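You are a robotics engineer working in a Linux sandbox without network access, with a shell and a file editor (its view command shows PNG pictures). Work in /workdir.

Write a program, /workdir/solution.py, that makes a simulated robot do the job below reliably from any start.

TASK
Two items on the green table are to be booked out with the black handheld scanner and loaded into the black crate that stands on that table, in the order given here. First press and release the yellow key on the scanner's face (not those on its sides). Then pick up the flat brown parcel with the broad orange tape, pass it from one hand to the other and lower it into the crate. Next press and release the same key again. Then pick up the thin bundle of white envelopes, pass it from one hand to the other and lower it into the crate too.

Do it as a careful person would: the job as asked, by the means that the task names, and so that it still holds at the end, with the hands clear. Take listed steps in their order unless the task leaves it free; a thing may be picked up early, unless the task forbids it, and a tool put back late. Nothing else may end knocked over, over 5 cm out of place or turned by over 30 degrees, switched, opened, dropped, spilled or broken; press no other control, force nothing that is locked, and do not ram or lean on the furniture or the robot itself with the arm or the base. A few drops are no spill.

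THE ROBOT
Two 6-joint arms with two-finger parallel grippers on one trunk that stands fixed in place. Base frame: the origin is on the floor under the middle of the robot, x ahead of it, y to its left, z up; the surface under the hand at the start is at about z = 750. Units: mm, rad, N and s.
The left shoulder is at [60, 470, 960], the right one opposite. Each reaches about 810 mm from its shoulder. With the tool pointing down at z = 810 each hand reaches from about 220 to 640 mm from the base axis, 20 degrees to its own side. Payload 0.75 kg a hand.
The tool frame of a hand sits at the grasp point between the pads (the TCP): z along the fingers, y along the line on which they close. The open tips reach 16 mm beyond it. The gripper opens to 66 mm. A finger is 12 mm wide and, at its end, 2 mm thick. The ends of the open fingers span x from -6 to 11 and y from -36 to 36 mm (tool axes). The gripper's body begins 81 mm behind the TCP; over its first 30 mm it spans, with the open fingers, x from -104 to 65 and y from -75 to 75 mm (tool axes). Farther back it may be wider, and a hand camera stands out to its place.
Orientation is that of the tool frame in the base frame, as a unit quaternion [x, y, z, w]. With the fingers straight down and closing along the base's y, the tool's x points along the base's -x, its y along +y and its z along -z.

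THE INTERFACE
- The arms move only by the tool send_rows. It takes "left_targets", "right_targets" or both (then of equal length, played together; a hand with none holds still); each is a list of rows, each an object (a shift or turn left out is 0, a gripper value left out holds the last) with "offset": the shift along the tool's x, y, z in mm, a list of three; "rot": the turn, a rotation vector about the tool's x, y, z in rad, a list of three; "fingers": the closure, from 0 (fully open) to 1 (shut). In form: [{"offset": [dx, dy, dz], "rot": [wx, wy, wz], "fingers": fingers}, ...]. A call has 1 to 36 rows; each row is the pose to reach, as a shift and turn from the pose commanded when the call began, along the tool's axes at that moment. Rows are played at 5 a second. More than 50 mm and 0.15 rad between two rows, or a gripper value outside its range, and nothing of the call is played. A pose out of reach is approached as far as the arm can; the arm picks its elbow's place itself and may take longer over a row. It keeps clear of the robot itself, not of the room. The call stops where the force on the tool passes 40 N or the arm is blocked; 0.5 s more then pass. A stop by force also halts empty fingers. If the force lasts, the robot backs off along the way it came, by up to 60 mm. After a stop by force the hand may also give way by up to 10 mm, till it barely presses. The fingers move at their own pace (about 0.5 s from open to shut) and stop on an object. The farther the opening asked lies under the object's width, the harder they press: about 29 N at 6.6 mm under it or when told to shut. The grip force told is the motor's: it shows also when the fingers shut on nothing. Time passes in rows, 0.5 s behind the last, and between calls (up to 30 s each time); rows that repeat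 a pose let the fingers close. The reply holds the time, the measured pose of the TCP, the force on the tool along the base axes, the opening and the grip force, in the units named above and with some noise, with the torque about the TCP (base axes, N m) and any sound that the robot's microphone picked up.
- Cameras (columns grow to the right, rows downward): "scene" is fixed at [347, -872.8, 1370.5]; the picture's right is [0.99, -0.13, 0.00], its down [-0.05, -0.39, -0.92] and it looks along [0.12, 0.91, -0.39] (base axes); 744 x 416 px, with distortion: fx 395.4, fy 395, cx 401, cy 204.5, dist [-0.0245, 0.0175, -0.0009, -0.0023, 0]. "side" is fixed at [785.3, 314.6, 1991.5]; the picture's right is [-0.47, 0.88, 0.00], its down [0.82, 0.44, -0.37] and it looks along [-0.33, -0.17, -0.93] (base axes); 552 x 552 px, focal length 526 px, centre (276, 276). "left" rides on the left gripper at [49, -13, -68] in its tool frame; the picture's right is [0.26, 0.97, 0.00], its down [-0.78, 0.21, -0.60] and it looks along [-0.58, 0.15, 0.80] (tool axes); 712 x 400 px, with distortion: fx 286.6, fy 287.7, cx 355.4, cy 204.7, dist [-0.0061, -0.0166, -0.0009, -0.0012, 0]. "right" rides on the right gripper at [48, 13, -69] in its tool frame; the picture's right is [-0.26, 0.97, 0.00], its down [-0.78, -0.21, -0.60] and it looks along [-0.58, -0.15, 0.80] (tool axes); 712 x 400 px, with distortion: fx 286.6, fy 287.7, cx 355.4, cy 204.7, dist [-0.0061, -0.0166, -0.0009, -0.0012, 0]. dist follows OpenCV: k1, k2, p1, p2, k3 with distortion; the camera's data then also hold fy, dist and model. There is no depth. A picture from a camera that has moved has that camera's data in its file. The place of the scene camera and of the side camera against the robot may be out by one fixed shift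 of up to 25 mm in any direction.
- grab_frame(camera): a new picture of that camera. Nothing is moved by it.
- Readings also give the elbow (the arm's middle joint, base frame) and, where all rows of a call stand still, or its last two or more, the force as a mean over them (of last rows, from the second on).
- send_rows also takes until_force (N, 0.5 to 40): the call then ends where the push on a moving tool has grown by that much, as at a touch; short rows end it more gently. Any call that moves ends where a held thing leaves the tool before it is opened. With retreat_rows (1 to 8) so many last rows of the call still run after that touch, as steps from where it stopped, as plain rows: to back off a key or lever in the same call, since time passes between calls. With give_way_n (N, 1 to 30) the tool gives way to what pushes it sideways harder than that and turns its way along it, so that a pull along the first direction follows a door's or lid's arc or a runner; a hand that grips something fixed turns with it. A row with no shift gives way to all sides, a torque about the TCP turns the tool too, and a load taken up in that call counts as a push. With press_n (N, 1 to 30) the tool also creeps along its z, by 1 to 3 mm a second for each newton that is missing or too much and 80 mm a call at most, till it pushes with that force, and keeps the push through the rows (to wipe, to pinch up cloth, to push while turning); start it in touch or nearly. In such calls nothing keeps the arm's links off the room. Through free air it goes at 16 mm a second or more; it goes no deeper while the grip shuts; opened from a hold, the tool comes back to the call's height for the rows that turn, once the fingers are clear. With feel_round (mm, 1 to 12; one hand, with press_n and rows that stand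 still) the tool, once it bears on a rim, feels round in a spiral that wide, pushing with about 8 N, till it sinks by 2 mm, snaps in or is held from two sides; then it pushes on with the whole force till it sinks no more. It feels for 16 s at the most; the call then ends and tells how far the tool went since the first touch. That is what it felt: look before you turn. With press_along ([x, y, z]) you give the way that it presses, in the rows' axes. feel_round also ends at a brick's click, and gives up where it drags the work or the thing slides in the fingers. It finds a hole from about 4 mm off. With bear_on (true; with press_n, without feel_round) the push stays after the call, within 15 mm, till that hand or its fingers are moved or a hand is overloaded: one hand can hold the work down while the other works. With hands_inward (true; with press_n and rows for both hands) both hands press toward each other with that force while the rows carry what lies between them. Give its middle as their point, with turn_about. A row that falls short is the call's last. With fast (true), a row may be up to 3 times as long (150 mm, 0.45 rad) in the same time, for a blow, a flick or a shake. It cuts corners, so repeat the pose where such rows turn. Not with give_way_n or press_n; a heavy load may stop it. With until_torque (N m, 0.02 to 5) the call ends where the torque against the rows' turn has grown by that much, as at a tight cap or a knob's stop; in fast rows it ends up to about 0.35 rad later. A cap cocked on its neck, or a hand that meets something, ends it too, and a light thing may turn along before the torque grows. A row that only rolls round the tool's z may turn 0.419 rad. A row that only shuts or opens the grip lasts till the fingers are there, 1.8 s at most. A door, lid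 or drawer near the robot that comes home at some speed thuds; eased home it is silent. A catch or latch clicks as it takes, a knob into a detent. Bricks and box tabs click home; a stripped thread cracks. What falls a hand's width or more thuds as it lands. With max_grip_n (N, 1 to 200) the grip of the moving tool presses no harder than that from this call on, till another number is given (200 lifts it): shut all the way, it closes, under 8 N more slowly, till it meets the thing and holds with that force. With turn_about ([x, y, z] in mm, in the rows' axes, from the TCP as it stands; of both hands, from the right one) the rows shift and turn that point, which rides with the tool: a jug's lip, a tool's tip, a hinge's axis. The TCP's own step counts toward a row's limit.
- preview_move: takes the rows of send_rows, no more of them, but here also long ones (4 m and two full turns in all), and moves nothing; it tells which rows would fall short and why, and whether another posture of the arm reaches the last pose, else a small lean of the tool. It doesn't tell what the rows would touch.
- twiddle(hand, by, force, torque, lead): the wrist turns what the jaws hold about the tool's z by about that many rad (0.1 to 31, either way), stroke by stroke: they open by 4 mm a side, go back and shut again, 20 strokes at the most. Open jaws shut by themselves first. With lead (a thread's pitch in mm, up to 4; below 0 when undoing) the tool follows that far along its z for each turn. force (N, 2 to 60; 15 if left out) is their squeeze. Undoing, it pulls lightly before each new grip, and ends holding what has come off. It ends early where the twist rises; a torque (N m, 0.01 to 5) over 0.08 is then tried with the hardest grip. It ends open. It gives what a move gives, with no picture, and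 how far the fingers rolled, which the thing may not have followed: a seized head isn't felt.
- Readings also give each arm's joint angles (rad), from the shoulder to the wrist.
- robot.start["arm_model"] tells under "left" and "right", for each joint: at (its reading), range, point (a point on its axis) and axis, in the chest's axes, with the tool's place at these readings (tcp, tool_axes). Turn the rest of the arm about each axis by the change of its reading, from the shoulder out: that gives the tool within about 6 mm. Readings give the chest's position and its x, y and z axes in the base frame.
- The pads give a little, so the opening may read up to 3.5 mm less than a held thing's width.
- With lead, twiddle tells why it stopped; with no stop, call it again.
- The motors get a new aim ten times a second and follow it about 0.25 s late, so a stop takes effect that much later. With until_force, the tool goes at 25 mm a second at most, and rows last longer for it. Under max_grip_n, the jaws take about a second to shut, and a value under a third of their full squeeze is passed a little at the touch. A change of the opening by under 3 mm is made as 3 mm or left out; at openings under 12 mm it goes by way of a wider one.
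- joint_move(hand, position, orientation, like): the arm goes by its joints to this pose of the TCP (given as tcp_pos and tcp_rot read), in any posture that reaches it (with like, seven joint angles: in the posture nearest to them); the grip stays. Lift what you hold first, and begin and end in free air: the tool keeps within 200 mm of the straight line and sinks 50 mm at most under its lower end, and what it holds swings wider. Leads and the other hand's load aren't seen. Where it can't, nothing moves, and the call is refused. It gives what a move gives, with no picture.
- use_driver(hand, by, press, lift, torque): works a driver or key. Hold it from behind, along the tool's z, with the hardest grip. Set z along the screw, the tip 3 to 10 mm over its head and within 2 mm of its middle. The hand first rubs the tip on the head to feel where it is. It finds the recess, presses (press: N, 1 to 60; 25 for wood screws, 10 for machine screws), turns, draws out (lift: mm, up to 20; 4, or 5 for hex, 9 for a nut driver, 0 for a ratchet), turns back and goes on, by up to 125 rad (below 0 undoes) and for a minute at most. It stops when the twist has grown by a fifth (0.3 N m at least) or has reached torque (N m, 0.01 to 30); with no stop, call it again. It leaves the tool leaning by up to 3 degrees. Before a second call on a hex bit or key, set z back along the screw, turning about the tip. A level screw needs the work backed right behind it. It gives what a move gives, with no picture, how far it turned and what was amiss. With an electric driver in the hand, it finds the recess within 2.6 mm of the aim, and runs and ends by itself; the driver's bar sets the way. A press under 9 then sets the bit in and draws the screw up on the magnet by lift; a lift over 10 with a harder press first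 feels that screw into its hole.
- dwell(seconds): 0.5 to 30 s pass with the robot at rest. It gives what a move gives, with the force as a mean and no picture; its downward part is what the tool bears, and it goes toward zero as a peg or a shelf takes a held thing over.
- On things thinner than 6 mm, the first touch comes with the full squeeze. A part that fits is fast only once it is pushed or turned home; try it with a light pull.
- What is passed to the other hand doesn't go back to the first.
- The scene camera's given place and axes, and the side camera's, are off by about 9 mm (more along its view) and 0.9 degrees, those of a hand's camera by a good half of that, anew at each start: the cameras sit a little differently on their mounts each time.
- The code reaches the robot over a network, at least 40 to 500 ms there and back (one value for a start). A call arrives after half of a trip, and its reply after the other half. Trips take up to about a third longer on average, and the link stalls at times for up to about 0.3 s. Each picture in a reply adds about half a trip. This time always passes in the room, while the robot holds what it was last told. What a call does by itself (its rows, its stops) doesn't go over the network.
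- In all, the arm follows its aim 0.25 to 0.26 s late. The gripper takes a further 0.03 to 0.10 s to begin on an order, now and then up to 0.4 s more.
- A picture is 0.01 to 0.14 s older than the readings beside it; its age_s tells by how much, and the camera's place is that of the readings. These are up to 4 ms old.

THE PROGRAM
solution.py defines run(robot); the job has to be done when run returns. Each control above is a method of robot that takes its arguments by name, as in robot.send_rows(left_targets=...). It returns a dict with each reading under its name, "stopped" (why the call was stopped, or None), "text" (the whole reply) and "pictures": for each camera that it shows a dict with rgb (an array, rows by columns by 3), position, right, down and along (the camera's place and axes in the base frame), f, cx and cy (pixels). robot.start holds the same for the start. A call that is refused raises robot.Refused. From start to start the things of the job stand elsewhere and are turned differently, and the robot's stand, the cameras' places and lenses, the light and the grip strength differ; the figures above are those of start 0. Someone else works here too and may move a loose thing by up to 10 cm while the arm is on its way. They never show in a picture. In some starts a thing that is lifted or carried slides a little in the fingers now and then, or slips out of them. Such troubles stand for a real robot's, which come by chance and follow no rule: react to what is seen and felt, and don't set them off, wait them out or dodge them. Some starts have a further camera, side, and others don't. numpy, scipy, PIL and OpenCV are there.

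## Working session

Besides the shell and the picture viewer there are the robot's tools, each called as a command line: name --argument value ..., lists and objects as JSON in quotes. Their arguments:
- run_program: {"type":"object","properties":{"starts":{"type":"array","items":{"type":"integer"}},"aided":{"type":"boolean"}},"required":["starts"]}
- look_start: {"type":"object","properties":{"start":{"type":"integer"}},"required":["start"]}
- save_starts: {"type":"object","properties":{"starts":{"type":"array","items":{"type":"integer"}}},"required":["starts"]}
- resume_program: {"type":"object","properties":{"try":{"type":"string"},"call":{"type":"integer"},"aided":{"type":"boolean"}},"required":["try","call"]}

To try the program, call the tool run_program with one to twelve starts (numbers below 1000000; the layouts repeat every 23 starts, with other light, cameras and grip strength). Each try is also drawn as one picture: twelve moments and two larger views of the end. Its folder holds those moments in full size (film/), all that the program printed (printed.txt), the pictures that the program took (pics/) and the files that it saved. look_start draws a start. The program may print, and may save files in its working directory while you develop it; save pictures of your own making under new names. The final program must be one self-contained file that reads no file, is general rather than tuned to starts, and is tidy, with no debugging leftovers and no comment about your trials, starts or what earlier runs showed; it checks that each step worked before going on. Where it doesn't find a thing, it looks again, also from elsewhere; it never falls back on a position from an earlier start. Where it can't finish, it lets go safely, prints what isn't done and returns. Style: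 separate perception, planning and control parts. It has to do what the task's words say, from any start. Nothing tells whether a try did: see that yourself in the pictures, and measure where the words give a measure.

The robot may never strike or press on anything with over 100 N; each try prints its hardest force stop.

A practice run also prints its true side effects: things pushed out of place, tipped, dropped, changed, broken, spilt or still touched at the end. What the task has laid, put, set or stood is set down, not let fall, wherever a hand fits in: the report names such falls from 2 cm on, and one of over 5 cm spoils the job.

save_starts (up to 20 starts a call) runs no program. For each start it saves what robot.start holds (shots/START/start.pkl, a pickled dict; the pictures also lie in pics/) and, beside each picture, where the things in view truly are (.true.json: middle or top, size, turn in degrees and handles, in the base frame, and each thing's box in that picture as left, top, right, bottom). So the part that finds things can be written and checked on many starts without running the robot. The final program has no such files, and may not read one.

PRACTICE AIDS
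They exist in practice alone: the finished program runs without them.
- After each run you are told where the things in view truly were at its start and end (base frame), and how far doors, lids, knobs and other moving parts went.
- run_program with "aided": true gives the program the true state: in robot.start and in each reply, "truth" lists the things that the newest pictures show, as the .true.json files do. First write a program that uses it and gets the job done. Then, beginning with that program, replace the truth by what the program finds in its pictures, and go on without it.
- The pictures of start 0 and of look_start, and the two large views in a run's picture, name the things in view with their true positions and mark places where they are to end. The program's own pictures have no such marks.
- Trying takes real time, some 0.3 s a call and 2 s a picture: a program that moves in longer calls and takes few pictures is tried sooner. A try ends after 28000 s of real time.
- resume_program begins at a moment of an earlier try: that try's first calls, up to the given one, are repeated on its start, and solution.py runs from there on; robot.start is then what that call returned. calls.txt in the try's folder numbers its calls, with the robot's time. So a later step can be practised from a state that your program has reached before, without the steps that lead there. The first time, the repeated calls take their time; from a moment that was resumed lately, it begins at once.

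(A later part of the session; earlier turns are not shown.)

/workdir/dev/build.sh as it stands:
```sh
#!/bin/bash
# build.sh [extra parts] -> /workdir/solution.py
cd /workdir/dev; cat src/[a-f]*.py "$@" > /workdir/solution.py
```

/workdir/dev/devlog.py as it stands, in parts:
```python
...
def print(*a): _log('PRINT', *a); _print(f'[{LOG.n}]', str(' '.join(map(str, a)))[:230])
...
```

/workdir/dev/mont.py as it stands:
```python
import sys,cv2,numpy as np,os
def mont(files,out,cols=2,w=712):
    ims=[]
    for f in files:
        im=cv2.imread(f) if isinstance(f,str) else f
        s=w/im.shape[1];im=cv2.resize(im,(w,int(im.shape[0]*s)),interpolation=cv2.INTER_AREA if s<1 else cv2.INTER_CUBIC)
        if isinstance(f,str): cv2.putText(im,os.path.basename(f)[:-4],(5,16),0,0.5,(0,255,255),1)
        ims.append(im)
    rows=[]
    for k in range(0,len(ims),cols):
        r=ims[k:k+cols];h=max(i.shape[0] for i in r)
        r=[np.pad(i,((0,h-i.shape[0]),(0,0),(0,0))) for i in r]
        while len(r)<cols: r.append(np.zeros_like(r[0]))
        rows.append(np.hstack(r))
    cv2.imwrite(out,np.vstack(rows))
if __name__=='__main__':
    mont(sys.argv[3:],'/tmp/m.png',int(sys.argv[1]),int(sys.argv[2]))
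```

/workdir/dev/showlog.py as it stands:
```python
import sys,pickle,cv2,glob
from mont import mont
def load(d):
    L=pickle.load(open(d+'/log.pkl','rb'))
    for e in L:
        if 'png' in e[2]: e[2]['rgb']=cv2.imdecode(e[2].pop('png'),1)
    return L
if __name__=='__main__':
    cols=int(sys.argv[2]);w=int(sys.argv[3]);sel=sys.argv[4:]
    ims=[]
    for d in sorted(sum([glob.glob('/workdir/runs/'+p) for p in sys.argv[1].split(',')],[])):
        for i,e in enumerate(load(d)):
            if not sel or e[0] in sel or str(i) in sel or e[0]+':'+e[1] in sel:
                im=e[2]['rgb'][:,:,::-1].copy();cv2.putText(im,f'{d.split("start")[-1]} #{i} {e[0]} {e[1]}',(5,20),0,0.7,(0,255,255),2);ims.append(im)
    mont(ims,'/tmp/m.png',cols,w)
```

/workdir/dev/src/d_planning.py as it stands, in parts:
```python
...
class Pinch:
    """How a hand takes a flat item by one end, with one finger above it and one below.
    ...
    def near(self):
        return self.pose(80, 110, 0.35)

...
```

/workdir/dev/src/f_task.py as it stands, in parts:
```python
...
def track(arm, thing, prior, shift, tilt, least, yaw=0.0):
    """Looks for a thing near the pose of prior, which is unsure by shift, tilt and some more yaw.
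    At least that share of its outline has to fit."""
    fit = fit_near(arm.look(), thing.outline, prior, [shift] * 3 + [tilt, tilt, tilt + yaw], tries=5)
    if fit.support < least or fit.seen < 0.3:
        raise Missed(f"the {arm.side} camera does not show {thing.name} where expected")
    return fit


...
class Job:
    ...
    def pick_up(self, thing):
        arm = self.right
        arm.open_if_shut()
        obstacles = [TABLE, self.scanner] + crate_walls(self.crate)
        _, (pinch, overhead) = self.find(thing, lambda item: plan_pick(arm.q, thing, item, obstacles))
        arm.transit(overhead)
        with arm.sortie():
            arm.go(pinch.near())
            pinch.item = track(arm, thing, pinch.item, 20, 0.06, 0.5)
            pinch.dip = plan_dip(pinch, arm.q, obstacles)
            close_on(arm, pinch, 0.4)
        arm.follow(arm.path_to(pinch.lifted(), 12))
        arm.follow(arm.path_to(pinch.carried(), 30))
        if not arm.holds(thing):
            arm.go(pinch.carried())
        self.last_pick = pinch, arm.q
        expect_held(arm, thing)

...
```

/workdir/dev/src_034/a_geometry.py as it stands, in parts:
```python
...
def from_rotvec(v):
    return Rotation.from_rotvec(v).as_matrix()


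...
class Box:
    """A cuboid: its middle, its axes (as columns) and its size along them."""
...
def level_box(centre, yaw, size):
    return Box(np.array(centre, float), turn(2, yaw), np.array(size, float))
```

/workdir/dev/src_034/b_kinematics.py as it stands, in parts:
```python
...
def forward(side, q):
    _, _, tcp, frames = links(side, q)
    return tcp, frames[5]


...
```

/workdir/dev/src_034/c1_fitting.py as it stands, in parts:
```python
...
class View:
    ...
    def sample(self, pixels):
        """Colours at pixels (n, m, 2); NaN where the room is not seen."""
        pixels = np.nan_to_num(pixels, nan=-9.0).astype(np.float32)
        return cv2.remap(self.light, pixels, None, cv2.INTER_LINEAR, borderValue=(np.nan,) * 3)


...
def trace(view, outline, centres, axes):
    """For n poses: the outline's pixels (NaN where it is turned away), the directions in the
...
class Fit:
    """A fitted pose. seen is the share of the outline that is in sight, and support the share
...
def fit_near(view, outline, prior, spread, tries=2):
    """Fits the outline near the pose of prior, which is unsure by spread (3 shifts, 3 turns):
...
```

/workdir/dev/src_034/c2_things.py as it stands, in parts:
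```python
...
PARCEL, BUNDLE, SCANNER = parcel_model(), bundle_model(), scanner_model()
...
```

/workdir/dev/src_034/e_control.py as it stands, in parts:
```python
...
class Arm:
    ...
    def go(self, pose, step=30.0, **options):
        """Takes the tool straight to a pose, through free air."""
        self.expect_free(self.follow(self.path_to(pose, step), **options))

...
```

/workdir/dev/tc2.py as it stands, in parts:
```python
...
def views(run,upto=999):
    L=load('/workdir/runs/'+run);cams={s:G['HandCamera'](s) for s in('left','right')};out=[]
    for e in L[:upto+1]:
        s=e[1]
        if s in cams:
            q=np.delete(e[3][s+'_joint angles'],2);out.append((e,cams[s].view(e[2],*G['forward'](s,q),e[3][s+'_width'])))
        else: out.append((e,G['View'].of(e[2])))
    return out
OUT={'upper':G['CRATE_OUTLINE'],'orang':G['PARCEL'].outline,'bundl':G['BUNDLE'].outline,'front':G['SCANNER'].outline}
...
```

run_program --starts '[2991,2992,2993,2994,2995,2996,2997,2998,2999,3000,3001,3006]'

```text
start 2991: the program ran to its end; ended at 258 s after 124 calls; force stops 0; side effects: none; picture: runs/035_start2991/film.png
truly, at the start (base frame, mm): front scan key middle [410.0, -89.0, 770.0], slid to -0.0 (shut 0.0, open 1.0); orange-taped parcel middle [330.0, -300.0, 890.0], turned -90.0 degrees; upper black crate middle [573.0, 378.0, 901.0], turned -95.0 degrees; bundle of envelopes middle [616.0, -70.0, 848.0], turned 0.0 degrees; big parcel middle [608.0, -338.0, 988.0], turned -66.0 degrees; small upright parcel middle [330.0, -300.0, 812.0], turned -90.0 degrees
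truly, at the end (base frame, mm): front scan key middle [410.0, -89.0, 770.0], slid to -0.0 (shut 0.0, open 1.0); orange-taped parcel middle [572.0, 370.0, 772.0], turned -87.0 degrees; upper black crate middle [573.0, 378.0, 901.0], turned -95.0 degrees; bundle of envelopes middle [570.0, 309.0, 794.0], turned 93.0 degrees; big parcel middle [608.0, -338.0, 988.0], turned -66.0 degrees
truly, parts that move: front scan key slides from 0 (shut) to 1 (open) mm: -0 at the start, -0 to 1.2 on the way, -0 at the end; left scan key slides from 0 (shut) to 1 (open) mm: -0 at the start, -0 to -0 on the way, -0 at the end; right scan key slides from 0 (shut) to 1 (open) mm: -0 at the start, -0 to -0 on the way, -0 at the end

start 2992: the program ran to its end; ended at 297 s after 123 calls; force stops 0; side effects: none; picture: runs/035_start2992/film.png
truly, at the start (base frame, mm): front scan key middle [460.0, -189.0, 770.0], slid to -0.0 (shut 0.0, open 1.0); orange-taped parcel middle [380.0, -400.0, 890.0], turned -90.0 degrees; upper black crate middle [520.0, 222.0, 901.0], turned 18.0 degrees; bundle of envelopes middle [666.0, -170.0, 848.0], turned 0.0 degrees; small upright parcel middle [380.0, -400.0, 812.0], turned -90.0 degrees; big parcel middle [658.0, -438.0, 988.0], turned -66.0 degrees
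truly, at the end (base frame, mm): front scan key middle [460.0, -189.0, 770.0], slid to -0.0 (shut 0.0, open 1.0); orange-taped parcel middle [605.0, 244.0, 772.0], turned 20.0 degrees; upper black crate middle [520.0, 222.0, 901.0], turned 18.0 degrees; bundle of envelopes middle [569.0, 222.0, 794.0], turned -159.0 degrees; big parcel middle [658.0, -438.0, 988.0], turned -66.0 degrees
truly, parts that move: front scan key slides from 0 (shut) to 1 (open) mm: -0 at the start, -0 to 1.2 on the way, -0 at the end; left scan key slides from 0 (shut) to 1 (open) mm: -0 at the start, -0 to -0 on the way, -0 at the end; right scan key slides from 0 (shut) to 1 (open) mm: -0 at the start, -0 to -0 on the way, -0 at the end

start 2993: the program ran to its end; ended at 242 s after 120 calls; force stops 0; side effects: none; picture: runs/035_start2993/film.png
truly, at the start (base frame, mm): front scan key middle [460.0, -189.0, 770.0], slid to -0.0 (shut 0.0, open 1.0); orange-taped parcel middle [380.0, -400.0, 890.0], turned -90.0 degrees; upper black crate middle [657.0, 271.0, 901.0], turned 149.0 degrees; bundle of envelopes middle [666.0, -170.0, 848.0], turned 0.0 degrees; small upright parcel middle [380.0, -400.0, 812.0], turned -90.0 degrees; big parcel middle [658.0, -438.0, 988.0], turned -66.0 degrees
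truly, at the end (base frame, mm): front scan key middle [460.0, -189.0, 770.0], slid to -0.0 (shut 0.0, open 1.0); orange-taped parcel middle [633.0, 227.0, 772.0], turned -22.0 degrees; upper black crate middle [657.0, 271.0, 901.0], turned 149.0 degrees; bundle of envelopes middle [688.0, 198.0, 794.0], turned 159.0 degrees; big parcel middle [658.0, -438.0, 988.0], turned -66.0 degrees
truly, parts that move: front scan key slides from 0 (shut) to 1 (open) mm: -0 at the start, -0 to 1.2 on the way, -0 at the end; left scan key slides from 0 (shut) to 1 (open) mm: -0 at the start, -0 to -0 on the way, -0 at the end; right scan key slides from 0 (shut) to 1 (open) mm: -0 at the start, -0 to -0 on the way, -0 at the end; scanner power key slides from 0 (shut) to 1 (open) mm: -0 at the start, -0 to -0 on the way, -0 at the end

start 2994: the program ran to its end; ended at 276 s after 113 calls; force stops 0; side effects: none; picture: runs/035_start2994/film.png
truly, at the start (base frame, mm): front scan key middle [410.0, -189.0, 770.0], slid to -0.0 (shut 0.0, open 1.0); orange-taped parcel middle [330.0, -400.0, 890.0], turned -90.0 degrees; upper black crate middle [592.0, 268.0, 901.0], turned -16.0 degrees; bundle of envelopes middle [616.0, -170.0, 848.0], turned 0.0 degrees; big parcel middle [608.0, -438.0, 988.0], turned -66.0 degrees; small upright parcel middle [330.0, -400.0, 812.0], turned -90.0 degrees; square parcel middle [596.0, -424.0, 839.0], turned -60.0 degrees
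truly, at the end (base frame, mm): front scan key middle [410.0, -189.0, 770.0], slid to -0.0 (shut 0.0, open 1.0); orange-taped parcel middle [652.0, 257.0, 772.0], turned -19.0 degrees; upper black crate middle [592.0, 268.0, 901.0], turned -16.0 degrees; bundle of envelopes middle [700.0, 228.0, 794.0], turned 163.0 degrees; big parcel middle [608.0, -438.0, 988.0], turned -66.0 degrees
truly, parts that move: front scan key slides from 0 (shut) to 1 (open) mm: -0 at the start, -0 to 1.2 on the way, -0 at the end; left scan key slides from 0 (shut) to 1 (open) mm: -0 at the start, -0 to -0 on the way, -0 at the end; right scan key slides from 0 (shut) to 1 (open) mm: -0 at the start, -0 to -0 on the way, -0 at the end; scanner power key slides from 0 (shut) to 1 (open) mm: -0 at the start, -0 to -0 on the way, -0 at the end

start 2995: the program ran to its end; ended at 246 s after 119 calls; force stops 0; side effects: none; picture: runs/035_start2995/film.png
truly, at the start (base frame, mm): front scan key middle [410.0, -189.0, 770.0], slid to -0.0 (shut 0.0, open 1.0); orange-taped parcel middle [330.0, -400.0, 890.0], turned -90.0 degrees; upper black crate middle [631.0, 147.0, 901.0], turned 0.0 degrees; bundle of envelopes middle [616.0, -170.0, 848.0], turned 0.0 degrees; big parcel middle [608.0, -438.0, 988.0], turned -66.0 degrees; small upright parcel middle [330.0, -400.0, 812.0], turned -90.0 degrees; square parcel middle [596.0, -424.0, 839.0], turned -60.0 degrees
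truly, at the end (base frame, mm): front scan key middle [410.0, -189.0, 770.0], slid to -0.0 (shut 0.0, open 1.0); orange-taped parcel middle [623.0, 136.0, 772.0], turned -39.0 degrees; upper black crate middle [631.0, 147.0, 901.0], turned 0.0 degrees; bundle of envelopes middle [697.0, 205.0, 786.0], turned -175.0 degrees; big parcel middle [608.0, -438.0, 988.0], turned -66.0 degrees
truly, parts that move: front scan key slides from 0 (shut) to 1 (open) mm: -0 at the start, -0 to 1.2 on the way, -0 at the end; left scan key slides from 0 (shut) to 1 (open) mm: -0 at the start, -0 to -0 on the way, -0 at the end; right scan key slides from 0 (shut) to 1 (open) mm: -0 at the start, -0 to -0 on the way, -0 at the end; scanner power key slides from 0 (shut) to 1 (open) mm: -0 at the start, -0 to -0 on the way, -0 at the end

start 2996: the program ran to its end; ended at 258 s after 126 calls; force stops 0; side effects: none; picture: runs/035_start2996/film.png
truly, at the start (base frame, mm): front scan key middle [460.0, -139.0, 770.0], slid to -0.0 (shut 0.0, open 1.0); orange-taped parcel middle [380.0, -350.0, 890.0], turned -90.0 degrees; upper black crate middle [489.0, 271.0, 901.0], turned 13.0 degrees; bundle of envelopes middle [666.0, -120.0, 848.0], turned 0.0 degrees; small upright parcel middle [380.0, -350.0, 812.0], turned -90.0 degrees; big parcel middle [658.0, -388.0, 988.0], turned -66.0 degrees
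truly, at the end (base frame, mm): front scan key middle [460.0, -139.0, 770.0], slid to -0.0 (shut 0.0, open 1.0); orange-taped parcel middle [604.0, 312.0, 772.0], turned 15.0 degrees; upper black crate middle [491.0, 271.0, 901.0], turned 13.0 degrees; bundle of envelopes middle [584.0, 305.0, 794.0], turned -164.0 degrees; big parcel middle [658.0, -388.0, 988.0], turned -66.0 degrees
truly, parts that move: front scan key slides from 0 (shut) to 1 (open) mm: -0 at the start, -0 to 1.2 on the way, -0 at the end; left scan key slides from 0 (shut) to 1 (open) mm: -0 at the start, -0 to -0 on the way, -0 at the end; right scan key slides from 0 (shut) to 1 (open) mm: -0 at the start, -0 to -0 on the way, -0 at the end

start 2997: the program ran to its end; ended at 243 s after 118 calls; force stops 0; side effects: none; picture: runs/035_start2997/film.png
truly, at the start (base frame, mm): front scan key middle [410.0, -189.0, 770.0], slid to -0.0 (shut 0.0, open 1.0); orange-taped parcel middle [330.0, -400.0, 890.0], turned -90.0 degrees; upper black crate middle [504.0, 282.0, 901.0], turned 7.0 degrees; bundle of envelopes middle [616.0, -170.0, 848.0], turned 0.0 degrees; big parcel middle [608.0, -438.0, 988.0], turned -66.0 degrees; small upright parcel middle [330.0, -400.0, 812.0], turned -90.0 degrees; square parcel middle [596.0, -424.0, 839.0], turned -60.0 degrees
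truly, at the end (base frame, mm): front scan key middle [410.0, -189.0, 770.0], slid to -0.0 (shut 0.0, open 1.0); orange-taped parcel middle [577.0, 250.0, 772.0], turned -2.0 degrees; upper black crate middle [504.0, 282.0, 901.0], turned 7.0 degrees; bundle of envelopes middle [422.0, 281.0, 785.0], turned 7.0 degrees; big parcel middle [608.0, -438.0, 988.0], turned -66.0 degrees
truly, parts that move: front scan key slides from 0 (shut) to 1 (open) mm: -0 at the start, -0 to 1.2 on the way, -0 at the end; left scan key slides from 0 (shut) to 1 (open) mm: -0 at the start, -0 to -0 on the way, -0 at the end; right scan key slides from 0 (shut) to 1 (open) mm: -0 at the start, -0 to -0 on the way, -0 at the end; scanner power key slides from 0 (shut) to 1 (open) mm: -0 at the start, -0 to -0 on the way, -0 at the end

start 2998: the program ran to its end; ended at 228 s after 121 calls; force stops 0; side effects: none; picture: runs/035_start2998/film.png
truly, at the start (base frame, mm): front scan key middle [410.0, -139.0, 770.0], slid to -0.0 (shut 0.0, open 1.0); orange-taped parcel middle [330.0, -350.0, 890.0], turned -90.0 degrees; upper black crate middle [578.0, 312.0, 901.0], turned -90.0 degrees; bundle of envelopes middle [616.0, -120.0, 848.0], turned 0.0 degrees; big parcel middle [608.0, -388.0, 988.0], turned -66.0 degrees; small upright parcel middle [330.0, -350.0, 812.0], turned -90.0 degrees; square parcel middle [596.0, -374.0, 839.0], turned -60.0 degrees
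truly, at the end (base frame, mm): front scan key middle [410.0, -139.0, 770.0], slid to -0.0 (shut 0.0, open 1.0); orange-taped parcel middle [612.0, 331.0, 772.0], turned -73.0 degrees; upper black crate middle [578.0, 312.0, 901.0], turned -90.0 degrees; bundle of envelopes middle [605.0, 265.0, 794.0], turned 100.0 degrees; big parcel middle [608.0, -388.0, 988.0], turned -66.0 degrees
truly, parts that move: front scan key slides from 0 (shut) to 1 (open) mm: -0 at the start, -0 to 1.2 on the way, -0 at the end; left scan key slides from 0 (shut) to 1 (open) mm: -0 at the start, -0 to -0 on the way, -0 at the end; right scan key slides from 0 (shut) to 1 (open) mm: -0 at the start, -0 to -0 on the way, -0 at the end

start 2999: the program ran to its end; ended at 241 s after 116 calls; force stops 0; side effects: none; picture: runs/035_start2999/film.png
truly, at the start (base frame, mm): front scan key middle [460.0, -139.0, 770.0], slid to -0.0 (shut 0.0, open 1.0); orange-taped parcel middle [380.0, -350.0, 890.0], turned -90.0 degrees; upper black crate middle [559.0, 306.0, 901.0], turned 1.0 degrees; bundle of envelopes middle [666.0, -120.0, 848.0], turned 0.0 degrees; small upright parcel middle [380.0, -350.0, 812.0], turned -90.0 degrees; big parcel middle [658.0, -388.0, 988.0], turned -66.0 degrees
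truly, at the end (base frame, mm): front scan key middle [460.0, -139.0, 770.0], slid to -0.0 (shut 0.0, open 1.0); orange-taped parcel middle [615.0, 297.0, 772.0], turned 0.0 degrees; upper black crate middle [559.0, 306.0, 901.0], turned 1.0 degrees; bundle of envelopes middle [676.0, 287.0, 794.0], turned -179.0 degrees; big parcel middle [658.0, -388.0, 988.0], turned -66.0 degrees
truly, parts that move: front scan key slides from 0 (shut) to 1 (open) mm: -0 at the start, -0 to 1.2 on the way, -0 at the end; left scan key slides from 0 (shut) to 1 (open) mm: -0 at the start, -0 to -0 on the way, -0 at the end; right scan key slides from 0 (shut) to 1 (open) mm: -0 at the start, -0 to -0 on the way, -0 at the end

start 3000: the program ran to its end; ended at 232 s after 117 calls; force stops 0; side effects: none; picture: runs/035_start3000/film.png
truly, at the start (base frame, mm): front scan key middle [460.0, -189.0, 770.0], slid to -0.0 (shut 0.0, open 1.0); orange-taped parcel middle [380.0, -400.0, 890.0], turned -90.0 degrees; upper black crate middle [589.0, 272.0, 901.0], turned 171.0 degrees; bundle of envelopes middle [666.0, -170.0, 848.0], turned 0.0 degrees; small upright parcel middle [380.0, -400.0, 812.0], turned -90.0 degrees; big parcel middle [658.0, -438.0, 988.0], turned -66.0 degrees
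truly, at the end (base frame, mm): front scan key middle [460.0, -189.0, 770.0], slid to -0.0 (shut 0.0, open 1.0); orange-taped parcel middle [636.0, 239.0, 772.0], turned -9.0 degrees; upper black crate middle [589.0, 272.0, 901.0], turned 171.0 degrees; bundle of envelopes middle [689.0, 221.0, 794.0], turned 171.0 degrees; big parcel middle [658.0, -438.0, 988.0], turned -66.0 degrees
truly, parts that move: front scan key slides from 0 (shut) to 1 (open) mm: -0 at the start, -0 to 1.2 on the way, -0 at the end; left scan key slides from 0 (shut) to 1 (open) mm: -0 at the start, -0 to -0 on the way, -0 at the end; right scan key slides from 0 (shut) to 1 (open) mm: -0 at the start, -0 to -0 on the way, -0 at the end; scanner power key slides from 0 (shut) to 1 (open) mm: -0 at the start, -0 to -0 on the way, -0 at the end

start 3001: the program ran to its end; ended at 225 s after 120 calls; force stops 0; side effects: none; picture: runs/035_start3001/film.png
truly, at the start (base frame, mm): front scan key middle [460.0, -189.0, 770.0], slid to -0.0 (shut 0.0, open 1.0); orange-taped parcel middle [380.0, -400.0, 890.0], turned -90.0 degrees; upper black crate middle [655.0, 256.0, 901.0], turned -28.0 degrees; bundle of envelopes middle [666.0, -170.0, 848.0], turned 0.0 degrees; small upright parcel middle [380.0, -400.0, 812.0], turned -90.0 degrees; big parcel middle [658.0, -438.0, 988.0], turned -66.0 degrees
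truly, at the end (base frame, mm): front scan key middle [460.0, -189.0, 770.0], slid to -0.0 (shut 0.0, open 1.0); orange-taped parcel middle [653.0, 239.0, 772.0], turned -15.0 degrees; upper black crate middle [655.0, 256.0, 901.0], turned -28.0 degrees; bundle of envelopes middle [705.0, 222.0, 794.0], turned 165.0 degrees; big parcel middle [658.0, -438.0, 988.0], turned -66.0 degrees
truly, parts that move: front scan key slides from 0 (shut) to 1 (open) mm: -0 at the start, -0 to 1.2 on the way, -0 at the end; left scan key slides from 0 (shut) to 1 (open) mm: -0 at the start, -0 to -0 on the way, -0 at the end; right scan key slides from 0 (shut) to 1 (open) mm: -0 at the start, -0 to -0 on the way, -0 at the end; scanner power key slides from 0 (shut) to 1 (open) mm: -0 at the start, -0 to -0 on the way, -0 at the end

start 3006: the program ran to its end; ended at 275 s after 139 calls; force stops 0; side effects: none; picture: runs/035_start3006/film.png
truly, at the start (base frame, mm): front scan key middle [460.0, -139.0, 770.0], slid to -0.0 (shut 0.0, open 1.0); orange-taped parcel middle [380.0, -350.0, 890.0], turned -90.0 degrees; upper black crate middle [635.0, 310.0, 901.0], turned 107.0 degrees; bundle of envelopes middle [666.0, -120.0, 848.0], turned 0.0 degrees; small upright parcel middle [380.0, -350.0, 812.0], turned -90.0 degrees; big parcel middle [658.0, -388.0, 988.0], turned -66.0 degrees
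truly, at the end (base frame, mm): front scan key middle [460.0, -139.0, 770.0], slid to -0.0 (shut 0.0, open 1.0); orange-taped parcel middle [596.0, 323.0, 772.0], turned -77.0 degrees; upper black crate middle [635.0, 310.0, 901.0], turned 107.0 degrees; bundle of envelopes middle [601.0, 263.0, 794.0], turned 104.0 degrees; big parcel middle [658.0, -388.0, 988.0], turned -66.0 degrees
truly, parts that move: front scan key slides from 0 (shut) to 1 (open) mm: -0 at the start, -0 to 1.2 on the way, -0 at the end; left scan key slides from 0 (shut) to 1 (open) mm: -0 at the start, -0 to -0 on the way, -0 at the end; right scan key slides from 0 (shut) to 1 (open) mm: -0 at the start, -0 to -0 on the way, -0 at the end
[92] Trying again, as the right hand did not catch hold of the envelopes.
```

```bash
cd /workdir/dev; python audit.py '035_*'; grep -n "find.e" ../runs/035_start3006/log.txt | head -1; awk '/find.e/{f=1} f' ../runs/035_start3006/log.txt | cut -c1-170 | head -42
```

```text
035_start2991 | clk 1,1 | touch2
035_start2992 | clk 1,1 | touch2
035_start2993 | clk 1,1 | touch2
035_start2994 | clk 1,1 | touch0
035_start2995 | clk 1,1,1,1 | touch2
035_start2996 | clk 1,1 | touch4
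035_start2997 | clk 1,1 | touch2
035_start2998 | clk 1,1 | touch3
035_start2999 | clk 1,1 | touch1
035_start3000 | clk 1,1 | touch2
035_start3001 | clk 1,1 | touch2
035_start3006 | clk 1,1 | touch2
```

```bash
cd /workdir/dev; sed -n '/pic 22/,$p' ../runs/035_start3006/log.txt | cut -c1-170 | head -42
```

```text
  [77] pic 22 sightings.e right
      FIT search bundle sup 0.93 seen 0.44 [606.7 -83.1 835.2] yaw 4 up [-0.6 -0.5]
[78] 150.6 sightings.e send_ r p=[247.0, -339.9, 1161.2] F=[8.1, 6.4, 10.6] w=66.0 
  [79] pic 23 sightings.e right
      FIT search bundle sup 0.42 seen 0.58 [ 455.9 -112.9  872.3] yaw 179 up [-0.4  1.1]
[80] 154.7 sightings.e send_ r p=[228.3, -91.5, 1151.6] F=[-8.7, -19.9, -17.1] w=66.0 
  [81] pic 24 sightings.e right
      FIT search bundle sup 0.75 seen 0.99 [597.1 -86.  823.3] yaw 4 up [-2.4 -1.4]
      PLAN pick dip (np.float64(9.740282517223996), array([ 11.9,   1.1,  14.7,  20.7, -11.6,  -1.8]))
[82] 161.0 pick_up.e send_ r p=[236.8, 106.0, 1306.0] F=[10.9, 18.4, 5.5] w=66.0 
[83] 162.6 pick_up.e joint r p=[348.9, 47.3, 1292.7] F=[9.6, 18.1, 3.0] w=66.0 
[84] 165.3 pick_up.e send_ r p=[381.1, -90.7, 1158.0] F=[7.4, 16.5, 5.3] w=66.0 
[85] 167.5 pick_up.e send_ r p=[420.8, -85.7, 959.5] F=[1.3, 2.1, 5.9] w=66.0 
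  [86] pic 25 pick_up.e right
      FIT fit_near bundle sup 0.63 seen 0.99 [ 626.  -151.5  838.5] yaw -1 up [ 0.4 -2.9] d [ 28.9 -65.5 -19.8]
      PLAN dip 0.17
[87] 170.0 close_on.e send_ r p=[470.6, -151.8, 849.3] F=[-7.1, -9.1, 8.3] w=66.0 
  [88] pic 26 close_on.e right
      FIT fit_near bundle sup 0.62 seen 0.62 [ 626.5 -153.6  842.5] yaw -1 up [ 1.4 -1.3] d [ 0.5 -2.1  4. ]
[89] 172.4 close_on.e send_ r p=[535.5, -153.3, 841.2] F=[-10.7, -11.8, 6.7] w=66.0 
[90] 173.8 close_on.e send_ r p=[536.0, -152.8, 841.4] F=[-8.2, -8.2, 7.1] w=0.0 
[91] 175.2 close_on.e send_ r p=[536.4, -152.4, 841.5] F=[-7.7, -9.2, 6.5] w=66.0 
[92] 179.4 pick_up.e send_ r p=[379.9, -89.2, 1156.0] F=[0.9, -0.3, -9.3] w=66.0 
PRINT Trying again, as the right hand did not catch hold of the envelopes.
[93] 182.0 sightings.e send_ r p=[377.1, 22.2, 1292.2] F=[-8.9, -14.4, -5.0] w=66.0 
[94] 183.6 sightings.e joint r p=[297.8, 68.2, 1301.5] F=[-11.1, -14.5, -9.5] w=66.0 
[95] 188.2 sightings.e send_ r p=[300.5, -168.4, 1158.8] F=[-11.8, -13.9, -15.3] w=66.0 
  [96] pic 27 sightings.e right
      FIT search bundle sup 0.92 seen 0.50 [600.5 -85.2 843.1] yaw 4 up [ 0.5 -0.5]
[97] 192.1 sightings.e send_ r p=[251.4, -339.7, 1158.5] F=[7.1, 7.9, 11.4] w=66.0 
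  [98] pic 28 sightings.e right
      FIT search bundle sup 0.35 seen 0.84 [ 403.5 -253.   814.7] yaw 87 up [0.1 1.4]
[99] 196.1 sightings.e send_ r p=[231.4, -90.4, 1149.1] F=[-8.6, -20.4, -17.7] w=66.0 
  [100] pic 29 sightings.e right
      FIT search bundle sup 0.90 seen 0.99 [625.6 -84.7 812.5] yaw 4 up [ 2.7 -0.9]
      PLAN pick dip (np.float64(17.188733853924695), array([ 10.5,   2.3,  12. ,  22.6, -11.5,  -4.5]))
[101] 202.3 pick_up.e send_ r p=[286.2, 101.2, 1338.1] F=[11.1, 18.6, 7.3] w=66.0 
[102] 203.9 pick_up.e joint r p=[413.1, 30.0, 1327.1] F=[8.9, 17.1, 3.9] w=66.0 
[103] 206.5 pick_up.e send_ r p=[440.1, -88.3, 1176.2] F=[10.5, 18.6, 8.4] w=66.0 
[104] 209.1 pick_up.e send_ r p=[459.7, -83.9, 927.8] F=[1.7, 3.7, 4.5] w=66.0 
  [105] pic 30 pick_up.e right
      FIT fit_near bundle sup 0.96 seen 0.99 [ 664.5 -153.8  829.1] yaw -3 up [2.9 0.4] d [ 38.9 -69.2  16.6]
```

```bash
cd /workdir/dev; python tc2.py 035_start3006:22,24,25,26,29,30
```

```text
(no output)
```

View /tmp/m.png

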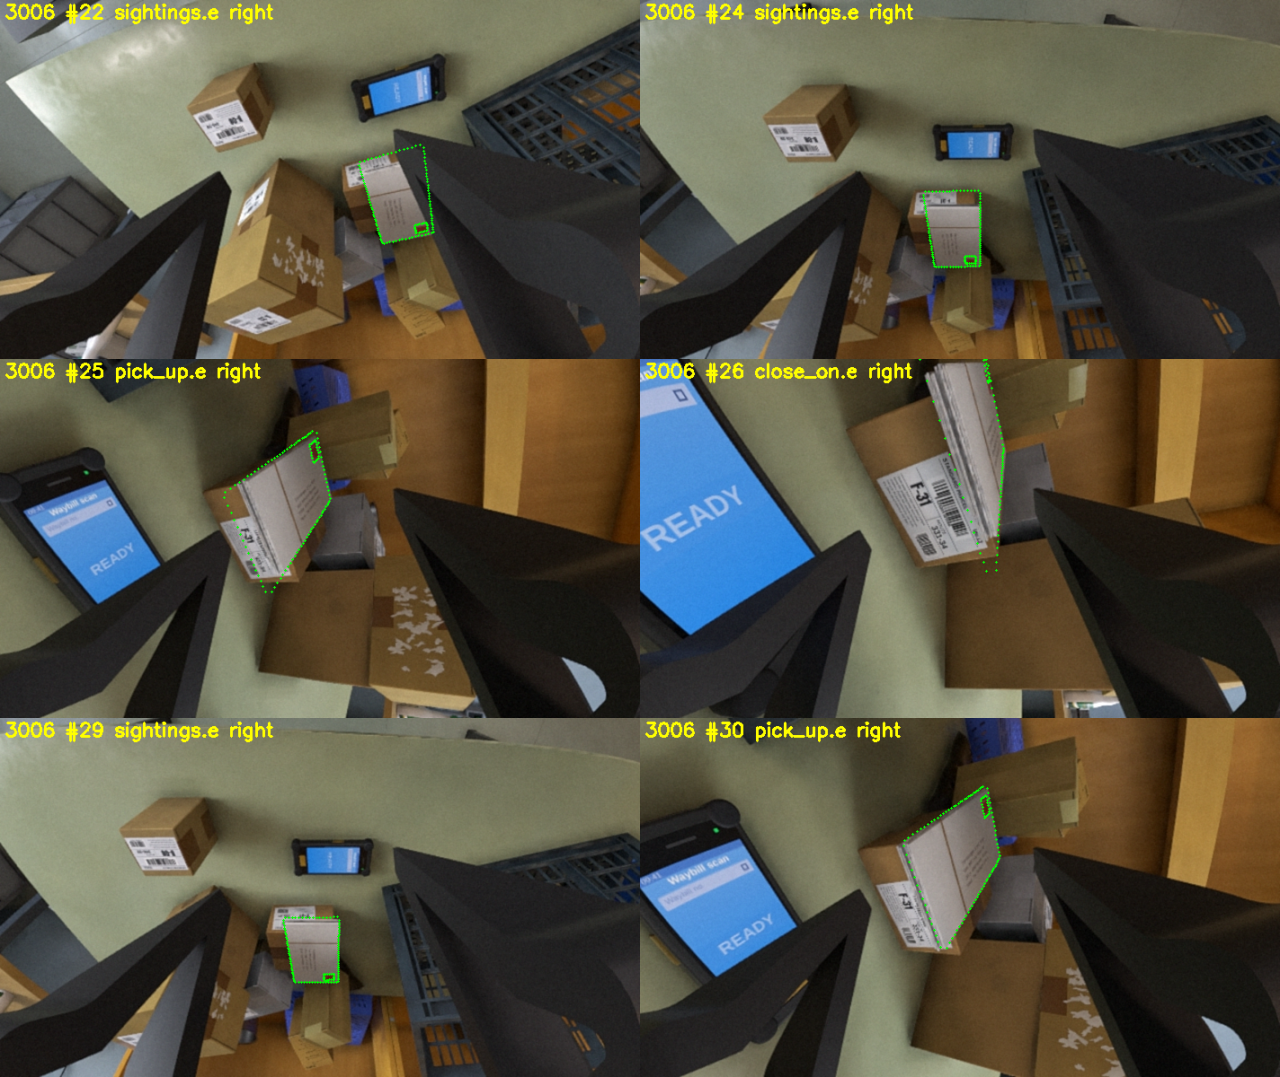

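```bash
cd /workdir/dev; cat > tb7.py <<'E'
"""near-look robustness against poor priors"""
import sys,glob,time,numpy as np
from tc2 import G,views,OUT
globals().update({k:v for k,v in G.items() if not k.startswith('__')})
tag,side=sys.argv[1],sys.argv[2];pat=sys.argv[3:]
thing=BUNDLE if tag.endswith('e') else PARCEL
rng=np.random.default_rng(0)
def one(v,p,sp,t): return fit_near(v,thing.outline,p,sp,tries=t)
def A(v,p): return one(v,p,[20]*3+[.06]*3,5)
def B(v,p):
    f=one(v,p,[20]*3+[.06]*3,4);g=one(v,Box(f.centre,p.axes,None),[20]*3+[.06]*3,4);return max(f,g,key=Fit.merit)
def C(v,p):
    f=one(v,p,[30]*3+[.06]*3,4);g=one(v,Box(f.centre,p.axes,None),[20]*3+[.06]*3,4);return max(f,g,key=Fit.merit)
def D(v,p): return one(v,p,[30]*3+[.06]*3,8)
res={k:[] for k in 'ABCD'};tm={k:0 for k in res}
for d in sorted(sum([glob.glob('/workdir/runs/'+g) for g in pat],[])):
    run=d.split('/')[-1]
    for e,v in views(run):
        if e[0]==tag and e[1][0]==side and e[6]:
            key,c,ax,sup,seen,pr=e[6][0]
            best=max([one(v,Box(c,ax,None),[s]*3+[.04]*3,4) for s in (5,15,25)],key=Fit.merit)
            line=''
            for k,fn in zip('ABCD',(A,B,C,D)):
                r2=np.random.default_rng(hash(run)%1000)
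                for rep in range(4):
                    p=Box(best.centre+r2.normal(size=3)*[30,35,20],from_rotvec(r2.normal(size=3)*.05)@best.axes,None)
                    t0=time.time();f=fn(v,p);tm[k]+=time.time()-t0
                    res[k].append((np.linalg.norm(f.centre-best.centre),f.support,f.seen,best.support))
            break
for k,r in res.items():
    r=np.array(r);bad=r[:,0]>14
    print(k,'n',len(r),'bad',bad.sum(),'bad sup',np.sort(r[bad,1])[::-1][:12].round(2),'good sup min',np.sort(r[~bad,1])[:4].round(2),'t',round(tm[k]/len(r),2))
E
(python tb7.py pick_up.e r '03[345]_*' > /tmp/o1 2>&1 & python tb7.py pick_up.p r '03[345]_*' > /tmp/o2 2>&1; wait); cat /tmp/o1 /tmp/o2
```

```text
Still running in the background as job /tmp/bash_jobs.1000/dac3a87c6c67 (pid 7918).
```

```bash
cat /tmp/o1 /tmp/o2
```

```text
A n 140 bad 14 bad sup [1.   0.96 0.95 0.95 0.94 0.93 0.92 0.88 0.86 0.81 0.39 0.35] good sup min [0.61 0.66 0.67 0.75] t 0.31
B n 140 bad 10 bad sup [1.   0.95 0.94 0.93 0.92 0.85 0.82 0.39 0.33 0.24] good sup min [0.62 0.67 0.68 0.75] t 0.5
C n 140 bad 10 bad sup [1.   0.96 0.89 0.84 0.84 0.83 0.75 0.74 0.4  0.26] good sup min [0.67 0.69 0.75 0.86] t 0.5
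D n 140 bad 7 bad sup [1.   0.96 0.94 0.84 0.84 0.67 0.63] good sup min [0.69 0.8  0.84 0.86] t 0.5
A n 144 bad 2 bad sup [0.54 0.48] good sup min [0.66 0.66 0.67 0.67] t 0.68
B n 144 bad 2 bad sup [0.54 0.49] good sup min [0.66 0.66 0.67 0.67] t 1.09
C n 144 bad 1 bad sup [0.44] good sup min [0.66 0.66 0.67 0.67] t 1.08
D n 144 bad 0 bad sup [] good sup min [0.66 0.66 0.67 0.67] t 1.09
```

```bash
cd /workdir/dev; cat > tb8.py <<'E'
import sys,glob,time,numpy as np
from tc2 import G,views,OUT
globals().update({k:v for k,v in G.items() if not k.startswith('__')})
np.set_printoptions(precision=0,suppress=True)
tag,side=sys.argv[1],sys.argv[2];pat=sys.argv[3:]
thing=BUNDLE if tag.endswith('e') else PARCEL
def one(v,p,sp,t): return fit_near(v,thing.outline,p,sp,tries=t)
for n,d in enumerate(sorted(sum([glob.glob('/workdir/runs/'+g) for g in pat],[]))):
    run=d.split('/')[-1]
    for i,(e,v) in enumerate(views(run)):
        if e[0]==tag and e[1][0]==side and e[6]:
            key,c,ax,sup,seen,pr=e[6][0]
            best=max([one(v,Box(c,ax,None),[s]*3+[.04]*3,4) for s in (5,15,25)],key=Fit.merit)
            r2=np.random.default_rng(n);out=[]
            for rep in range(5):
                p=Box(best.centre+r2.normal(size=3)*[25,30,22],from_rotvec(r2.normal(size=3)*.05)@best.axes,None)
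                f=one(v,p,[30]*3+[.06]*3,10)
                if np.linalg.norm(f.centre-best.centre)>10: out.append(f"{f.centre-best.centre} {f.support:.2f}/{f.seen:.2f}")
            if out: print(run,i,f"{best.support:.2f}/{best.seen:.2f}",out)
            break
E
(python tb8.py pick_up.e r '033_*' '034_start201*' > /tmp/o1 2>&1 & python tb8.py pick_up.e r '034_start202*' '035_*' > /tmp/o2 2>&1; wait); cat /tmp/o1 /tmp/o2
```

```text
033_start1003 23 0.97/0.47 ['[-10.   6.   7.] 0.96/0.45', '[-9.  6.  6.] 0.96/0.45']
033_start1009 23 0.98/0.46 ['[11. -5. -9.] 0.88/0.52', '[-17.   5.  11.] 0.86/0.44', '[ 8. -4. -7.] 0.93/0.50', '[ 9. -4. -7.] 0.91/0.50', '[ 15.  -7. -12.] 0.84/0.55']
033_start1012 23 0.93/0.46 ['[-16.   6.  10.] 0.94/0.44', '[-10.   4.   6.] 0.95/0.44']
034_start2015 23 1.00/0.41 ['[-23.  12.  17.] 1.00/0.40', '[-9.  5.  7.] 0.99/0.40']
034_start2024 24 0.94/0.45 ['[ 22. -11. -15.] 0.81/0.53']
035_start2998 23 0.94/0.43 ['[-14.   7.  10.] 0.95/0.41', '[-12.   6.   8.] 0.95/0.42']
035_start3006 25 0.68/0.96 ['[29. -3. -4.] 0.82/0.99', '[35. -5. -7.] 0.85/0.99', '[32. -4. -5.] 0.84/0.99', '[32. -4. -5.] 0.84/0.99', '[44. -6. -9.] 0.95/0.99']
```

```bash
cd /workdir/dev; python tc2.py 034_start2015:23,24 033_start1009:23,24 035_start2991:23,24; grep -h -A3 "pic 23" ../runs/034_start2015/log.txt ../runs/033_start1009/log.txt ../runs/035_start2991/log.txt | grep FIT
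```

```text
      FIT fit_near bundle sup 1.00 seen 0.41 [662.4 -98.1 867. ] yaw 2 up [-2.5 -0.1] d [-4.9 43.  -5.3]
      FIT fit_near bundle sup 0.83 seen 0.44 [ 644.7 -145.1  872.3] yaw 1 up [-1.4 -1.5] d [ -5.8  43.8 -17.9]
      FIT search bundle sup 0.41 seen 0.63 [438.7 255.3 764.3] yaw -35 up [ 0.3 -0.1]
```

View /tmp/m.png

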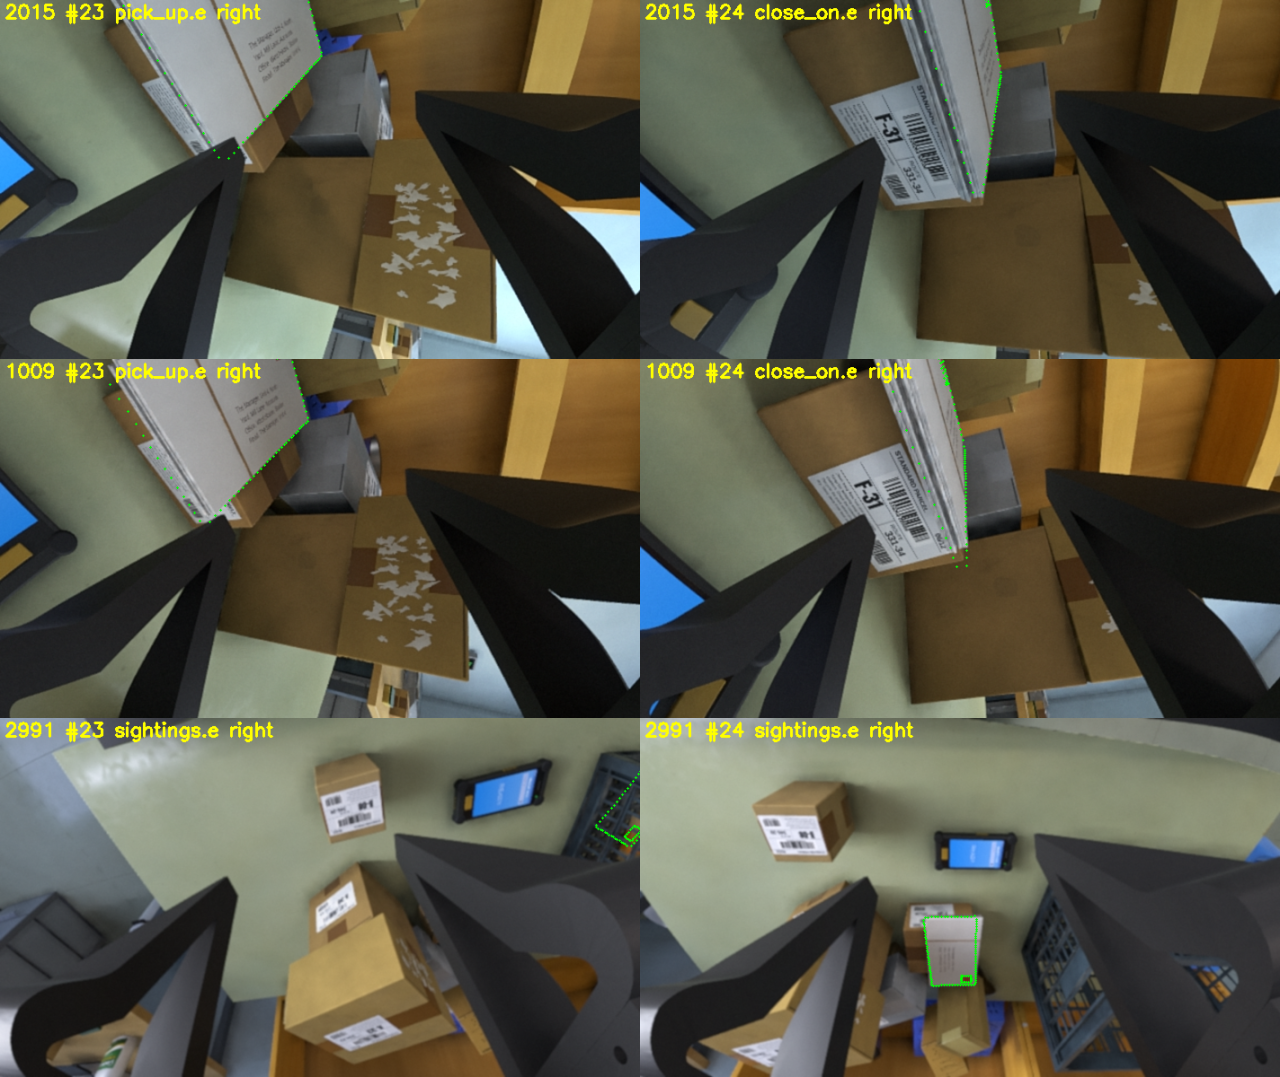

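```bash
cd /workdir/dev; python - <<'E'
from tc2 import G,views
import numpy as np
globals().update({k:v for k,v in G.items() if not k.startswith('__')})
np.set_printoptions(precision=0,suppress=True)
for run in ('035_start3006','034_start2015','033_start1009','035_start2991'):
  V=views(run);e,v=[x for x in V if x[0][0]=='pick_up.e'][0]
  tcp,ax=forward('right',np.delete(e[3]['right_joint angles'],2))
  pos=(v.position-tcp)@ax;cax=ax.T@v.axes
  for thing in (BUNDLE,PARCEL):
    p=Pinch('right',thing,level_box((600,0,850),0,thing.size),0.3)
    row=[]
    for aside in (0,10,20,30,40):
        t,a=p.near();t=t+aside*a[:,0]
        w=replace(v,position=t+a@pos,axes=a@cax)
        px=trace(w,thing.outline,p.item.centre[None],p.item.axes[None])[0]
        ok=np.isfinite(px[0,:,0]);s=np.isfinite(w.sample(px)[0,:,0])
        row.append(f"{aside}: seen {s.sum()/ok.sum():.2f} top {np.nanmin(px[0,:,1]):.0f}")
    print(run,thing.name,row)
E
```

```text
035_start3006 the envelopes ['0: seen 0.97 top 12', '10: seen 0.97 top 23', '20: seen 0.97 top 33', '30: seen 0.96 top 43', '40: seen 0.97 top 53']
035_start3006 the parcel ['0: seen 0.91 top 16', '10: seen 0.91 top 27', '20: seen 0.93 top 38', '30: seen 0.94 top 48', '40: seen 0.91 top 58']
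034_start2015 the envelopes ['0: seen 0.94 top 1', '10: seen 0.95 top 12', '20: seen 0.94 top 22', '30: seen 0.95 top 32', '40: seen 0.95 top 42']
034_start2015 the parcel ['0: seen 0.89 top 3', '10: seen 0.91 top 15', '20: seen 0.91 top 26', '30: seen 0.86 top 37', '40: seen 0.87 top 47']
033_start1009 the envelopes ['0: seen 0.96 top 5', '10: seen 0.96 top 16', '20: seen 0.96 top 26', '30: seen 0.96 top 37', '40: seen 0.96 top 46']
033_start1009 the parcel ['0: seen 0.90 top 8', '10: seen 0.91 top 19', '20: seen 0.92 top 31', '30: seen 0.91 top 41', '40: seen 0.88 top 52']
035_start2991 the envelopes ['0: seen 0.96 top 9', '10: seen 0.96 top 20', '20: seen 0.96 top 30', '30: seen 0.96 top 40', '40: seen 0.95 top 49']
035_start2991 the parcel ['0: seen 0.90 top 12', '10: seen 0.91 top 23', '20: seen 0.92 top 34', '30: seen 0.92 top 45', '40: seen 0.90 top 55']
```

```bash
cd /workdir/dev; python - <<'E'
p='src/f_task.py';s=open(p).read()
old='''            arm.go(pinch.near())
            pinch.item = track(arm, thing, pinch.item, 20, 0.06, 0.5)
'''
new='''            for shift in (30, 18):
                arm.go(pinch.near())
                pinch.item = track(arm, thing, pinch.item, shift, 0.06, 0.5)
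'''
assert old in s
s=s.replace(old,new).replace("tilt + yaw], tries=5)","tilt + yaw], tries=8)")
open(p,'w').write(s)
E
grep -n "click" ../runs/035_start2995/log.txt | cut -c1-150; grep -B6 -A1 click ../runs/035_start2995/log.txt | cut -c1-130 | head -30
```

```text
26:[19] 42.2 press_key send_ r p=[405.7, -185.0, 786.4] F=[-0.1, -1.8, 6.2] w=0.0 {'heard': 'click'}
27:[20] 43.0 press_key send_ r p=[423.4, -167.4, 890.9] F=[-0.5, 0.1, -5.7] w=0.0 {'heard': 'click'}
96:[74] 152.4 press_key send_ r p=[407.0, -183.3, 785.9] F=[-6.0, -5.1, 8.1] w=0.0 {'heard': 'click'}
97:[75] 153.2 press_key send_ r p=[428.2, -164.1, 890.4] F=[-2.1, -0.4, -5.7] w=0.0 {'heard': 'click'}
[14] 38.1 press_key send_ r p=[405.7, -184.5, 816.9] F=[1.7, 2.1, 6.2] w=66.0 
  [15] pic 9 press_key right
      FIT fit_near front  sup 1.00 seen 0.99 [ 410.1 -187.5  770.9] yaw 89 up [-0.6  0. ] d [-0.8  0.2 -0.8]
[16] 39.7 press_key send_ r p=[406.1, -184.8, 794.6] F=[2.7, 2.5, 5.1] w=0.0 
[17] 40.5 press_key send_ r p=[405.9, -184.7, 790.2] F=[0.7, 0.2, 5.8] w=0.0 
[18] 41.3 press_key send_ r p=[405.4, -185.2, 787.3] F=[-1.3, 0.0, 4.5] w=0.0 
[19] 42.2 press_key send_ r p=[405.7, -185.0, 786.4] F=[-0.1, -1.8, 6.2] w=0.0 {'heard': 'click'}
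[20] 43.0 press_key send_ r p=[423.4, -167.4, 890.9] F=[-0.5, 0.1, -5.7] w=0.0 {'heard': 'click'}
[21] 46.8 press_key send_ r p=[299.4, -167.5, 1156.2] F=[-9.6, -13.0, -13.9] w=66.0 
--
[68] 147.6 press_key send_ r p=[402.4, -184.7, 796.1] F=[2.3, 1.0, 5.1] w=0.0 
[69] 148.4 press_key send_ r p=[403.8, -184.4, 794.8] F=[-5.0, -5.0, 3.0] w=0.0 
[70] 149.2 press_key send_ r p=[404.2, -184.9, 792.6] F=[-9.2, -8.8, 3.5] w=0.0 
[71] 150.0 press_key send_ r p=[405.7, -184.4, 790.7] F=[-10.2, -7.0, 3.9] w=0.0 
[72] 150.8 press_key send_ r p=[406.1, -183.8, 788.9] F=[-6.7, -6.0, 5.0] w=0.0 
[73] 151.6 press_key send_ r p=[406.2, -183.7, 786.7] F=[-8.8, -7.9, 6.2] w=0.0 
[74] 152.4 press_key send_ r p=[407.0, -183.3, 785.9] F=[-6.0, -5.1, 8.1] w=0.0 {'heard': 'click'}
[75] 153.2 press_key send_ r p=[428.2, -164.1, 890.4] F=[-2.1, -0.4, -5.7] w=0.0 {'heard': 'click'}
[76] 157.1 press_key send_ r p=[295.7, -170.2, 1161.4] F=[-9.3, -10.9, -13.3] w=66.0 
```

```bash
cd /workdir/dev; python mock2.py 5 16 2>&1 | tail -4; ./build.sh devlog.py
```

```text
  CLOSE right scanner -12 [ 436. -162.  908.]
  CLOSE right table 8 [ 436. -162.  908.] dip 0 1.0 -70
  CLOSE left crate 12 [602. 134. 889.] dip 10 -1.0 110 t 194 cpu 3
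start 16 dip 0 1.0 -10 dip 10 -1.0 110 t 190 cpu 3
```

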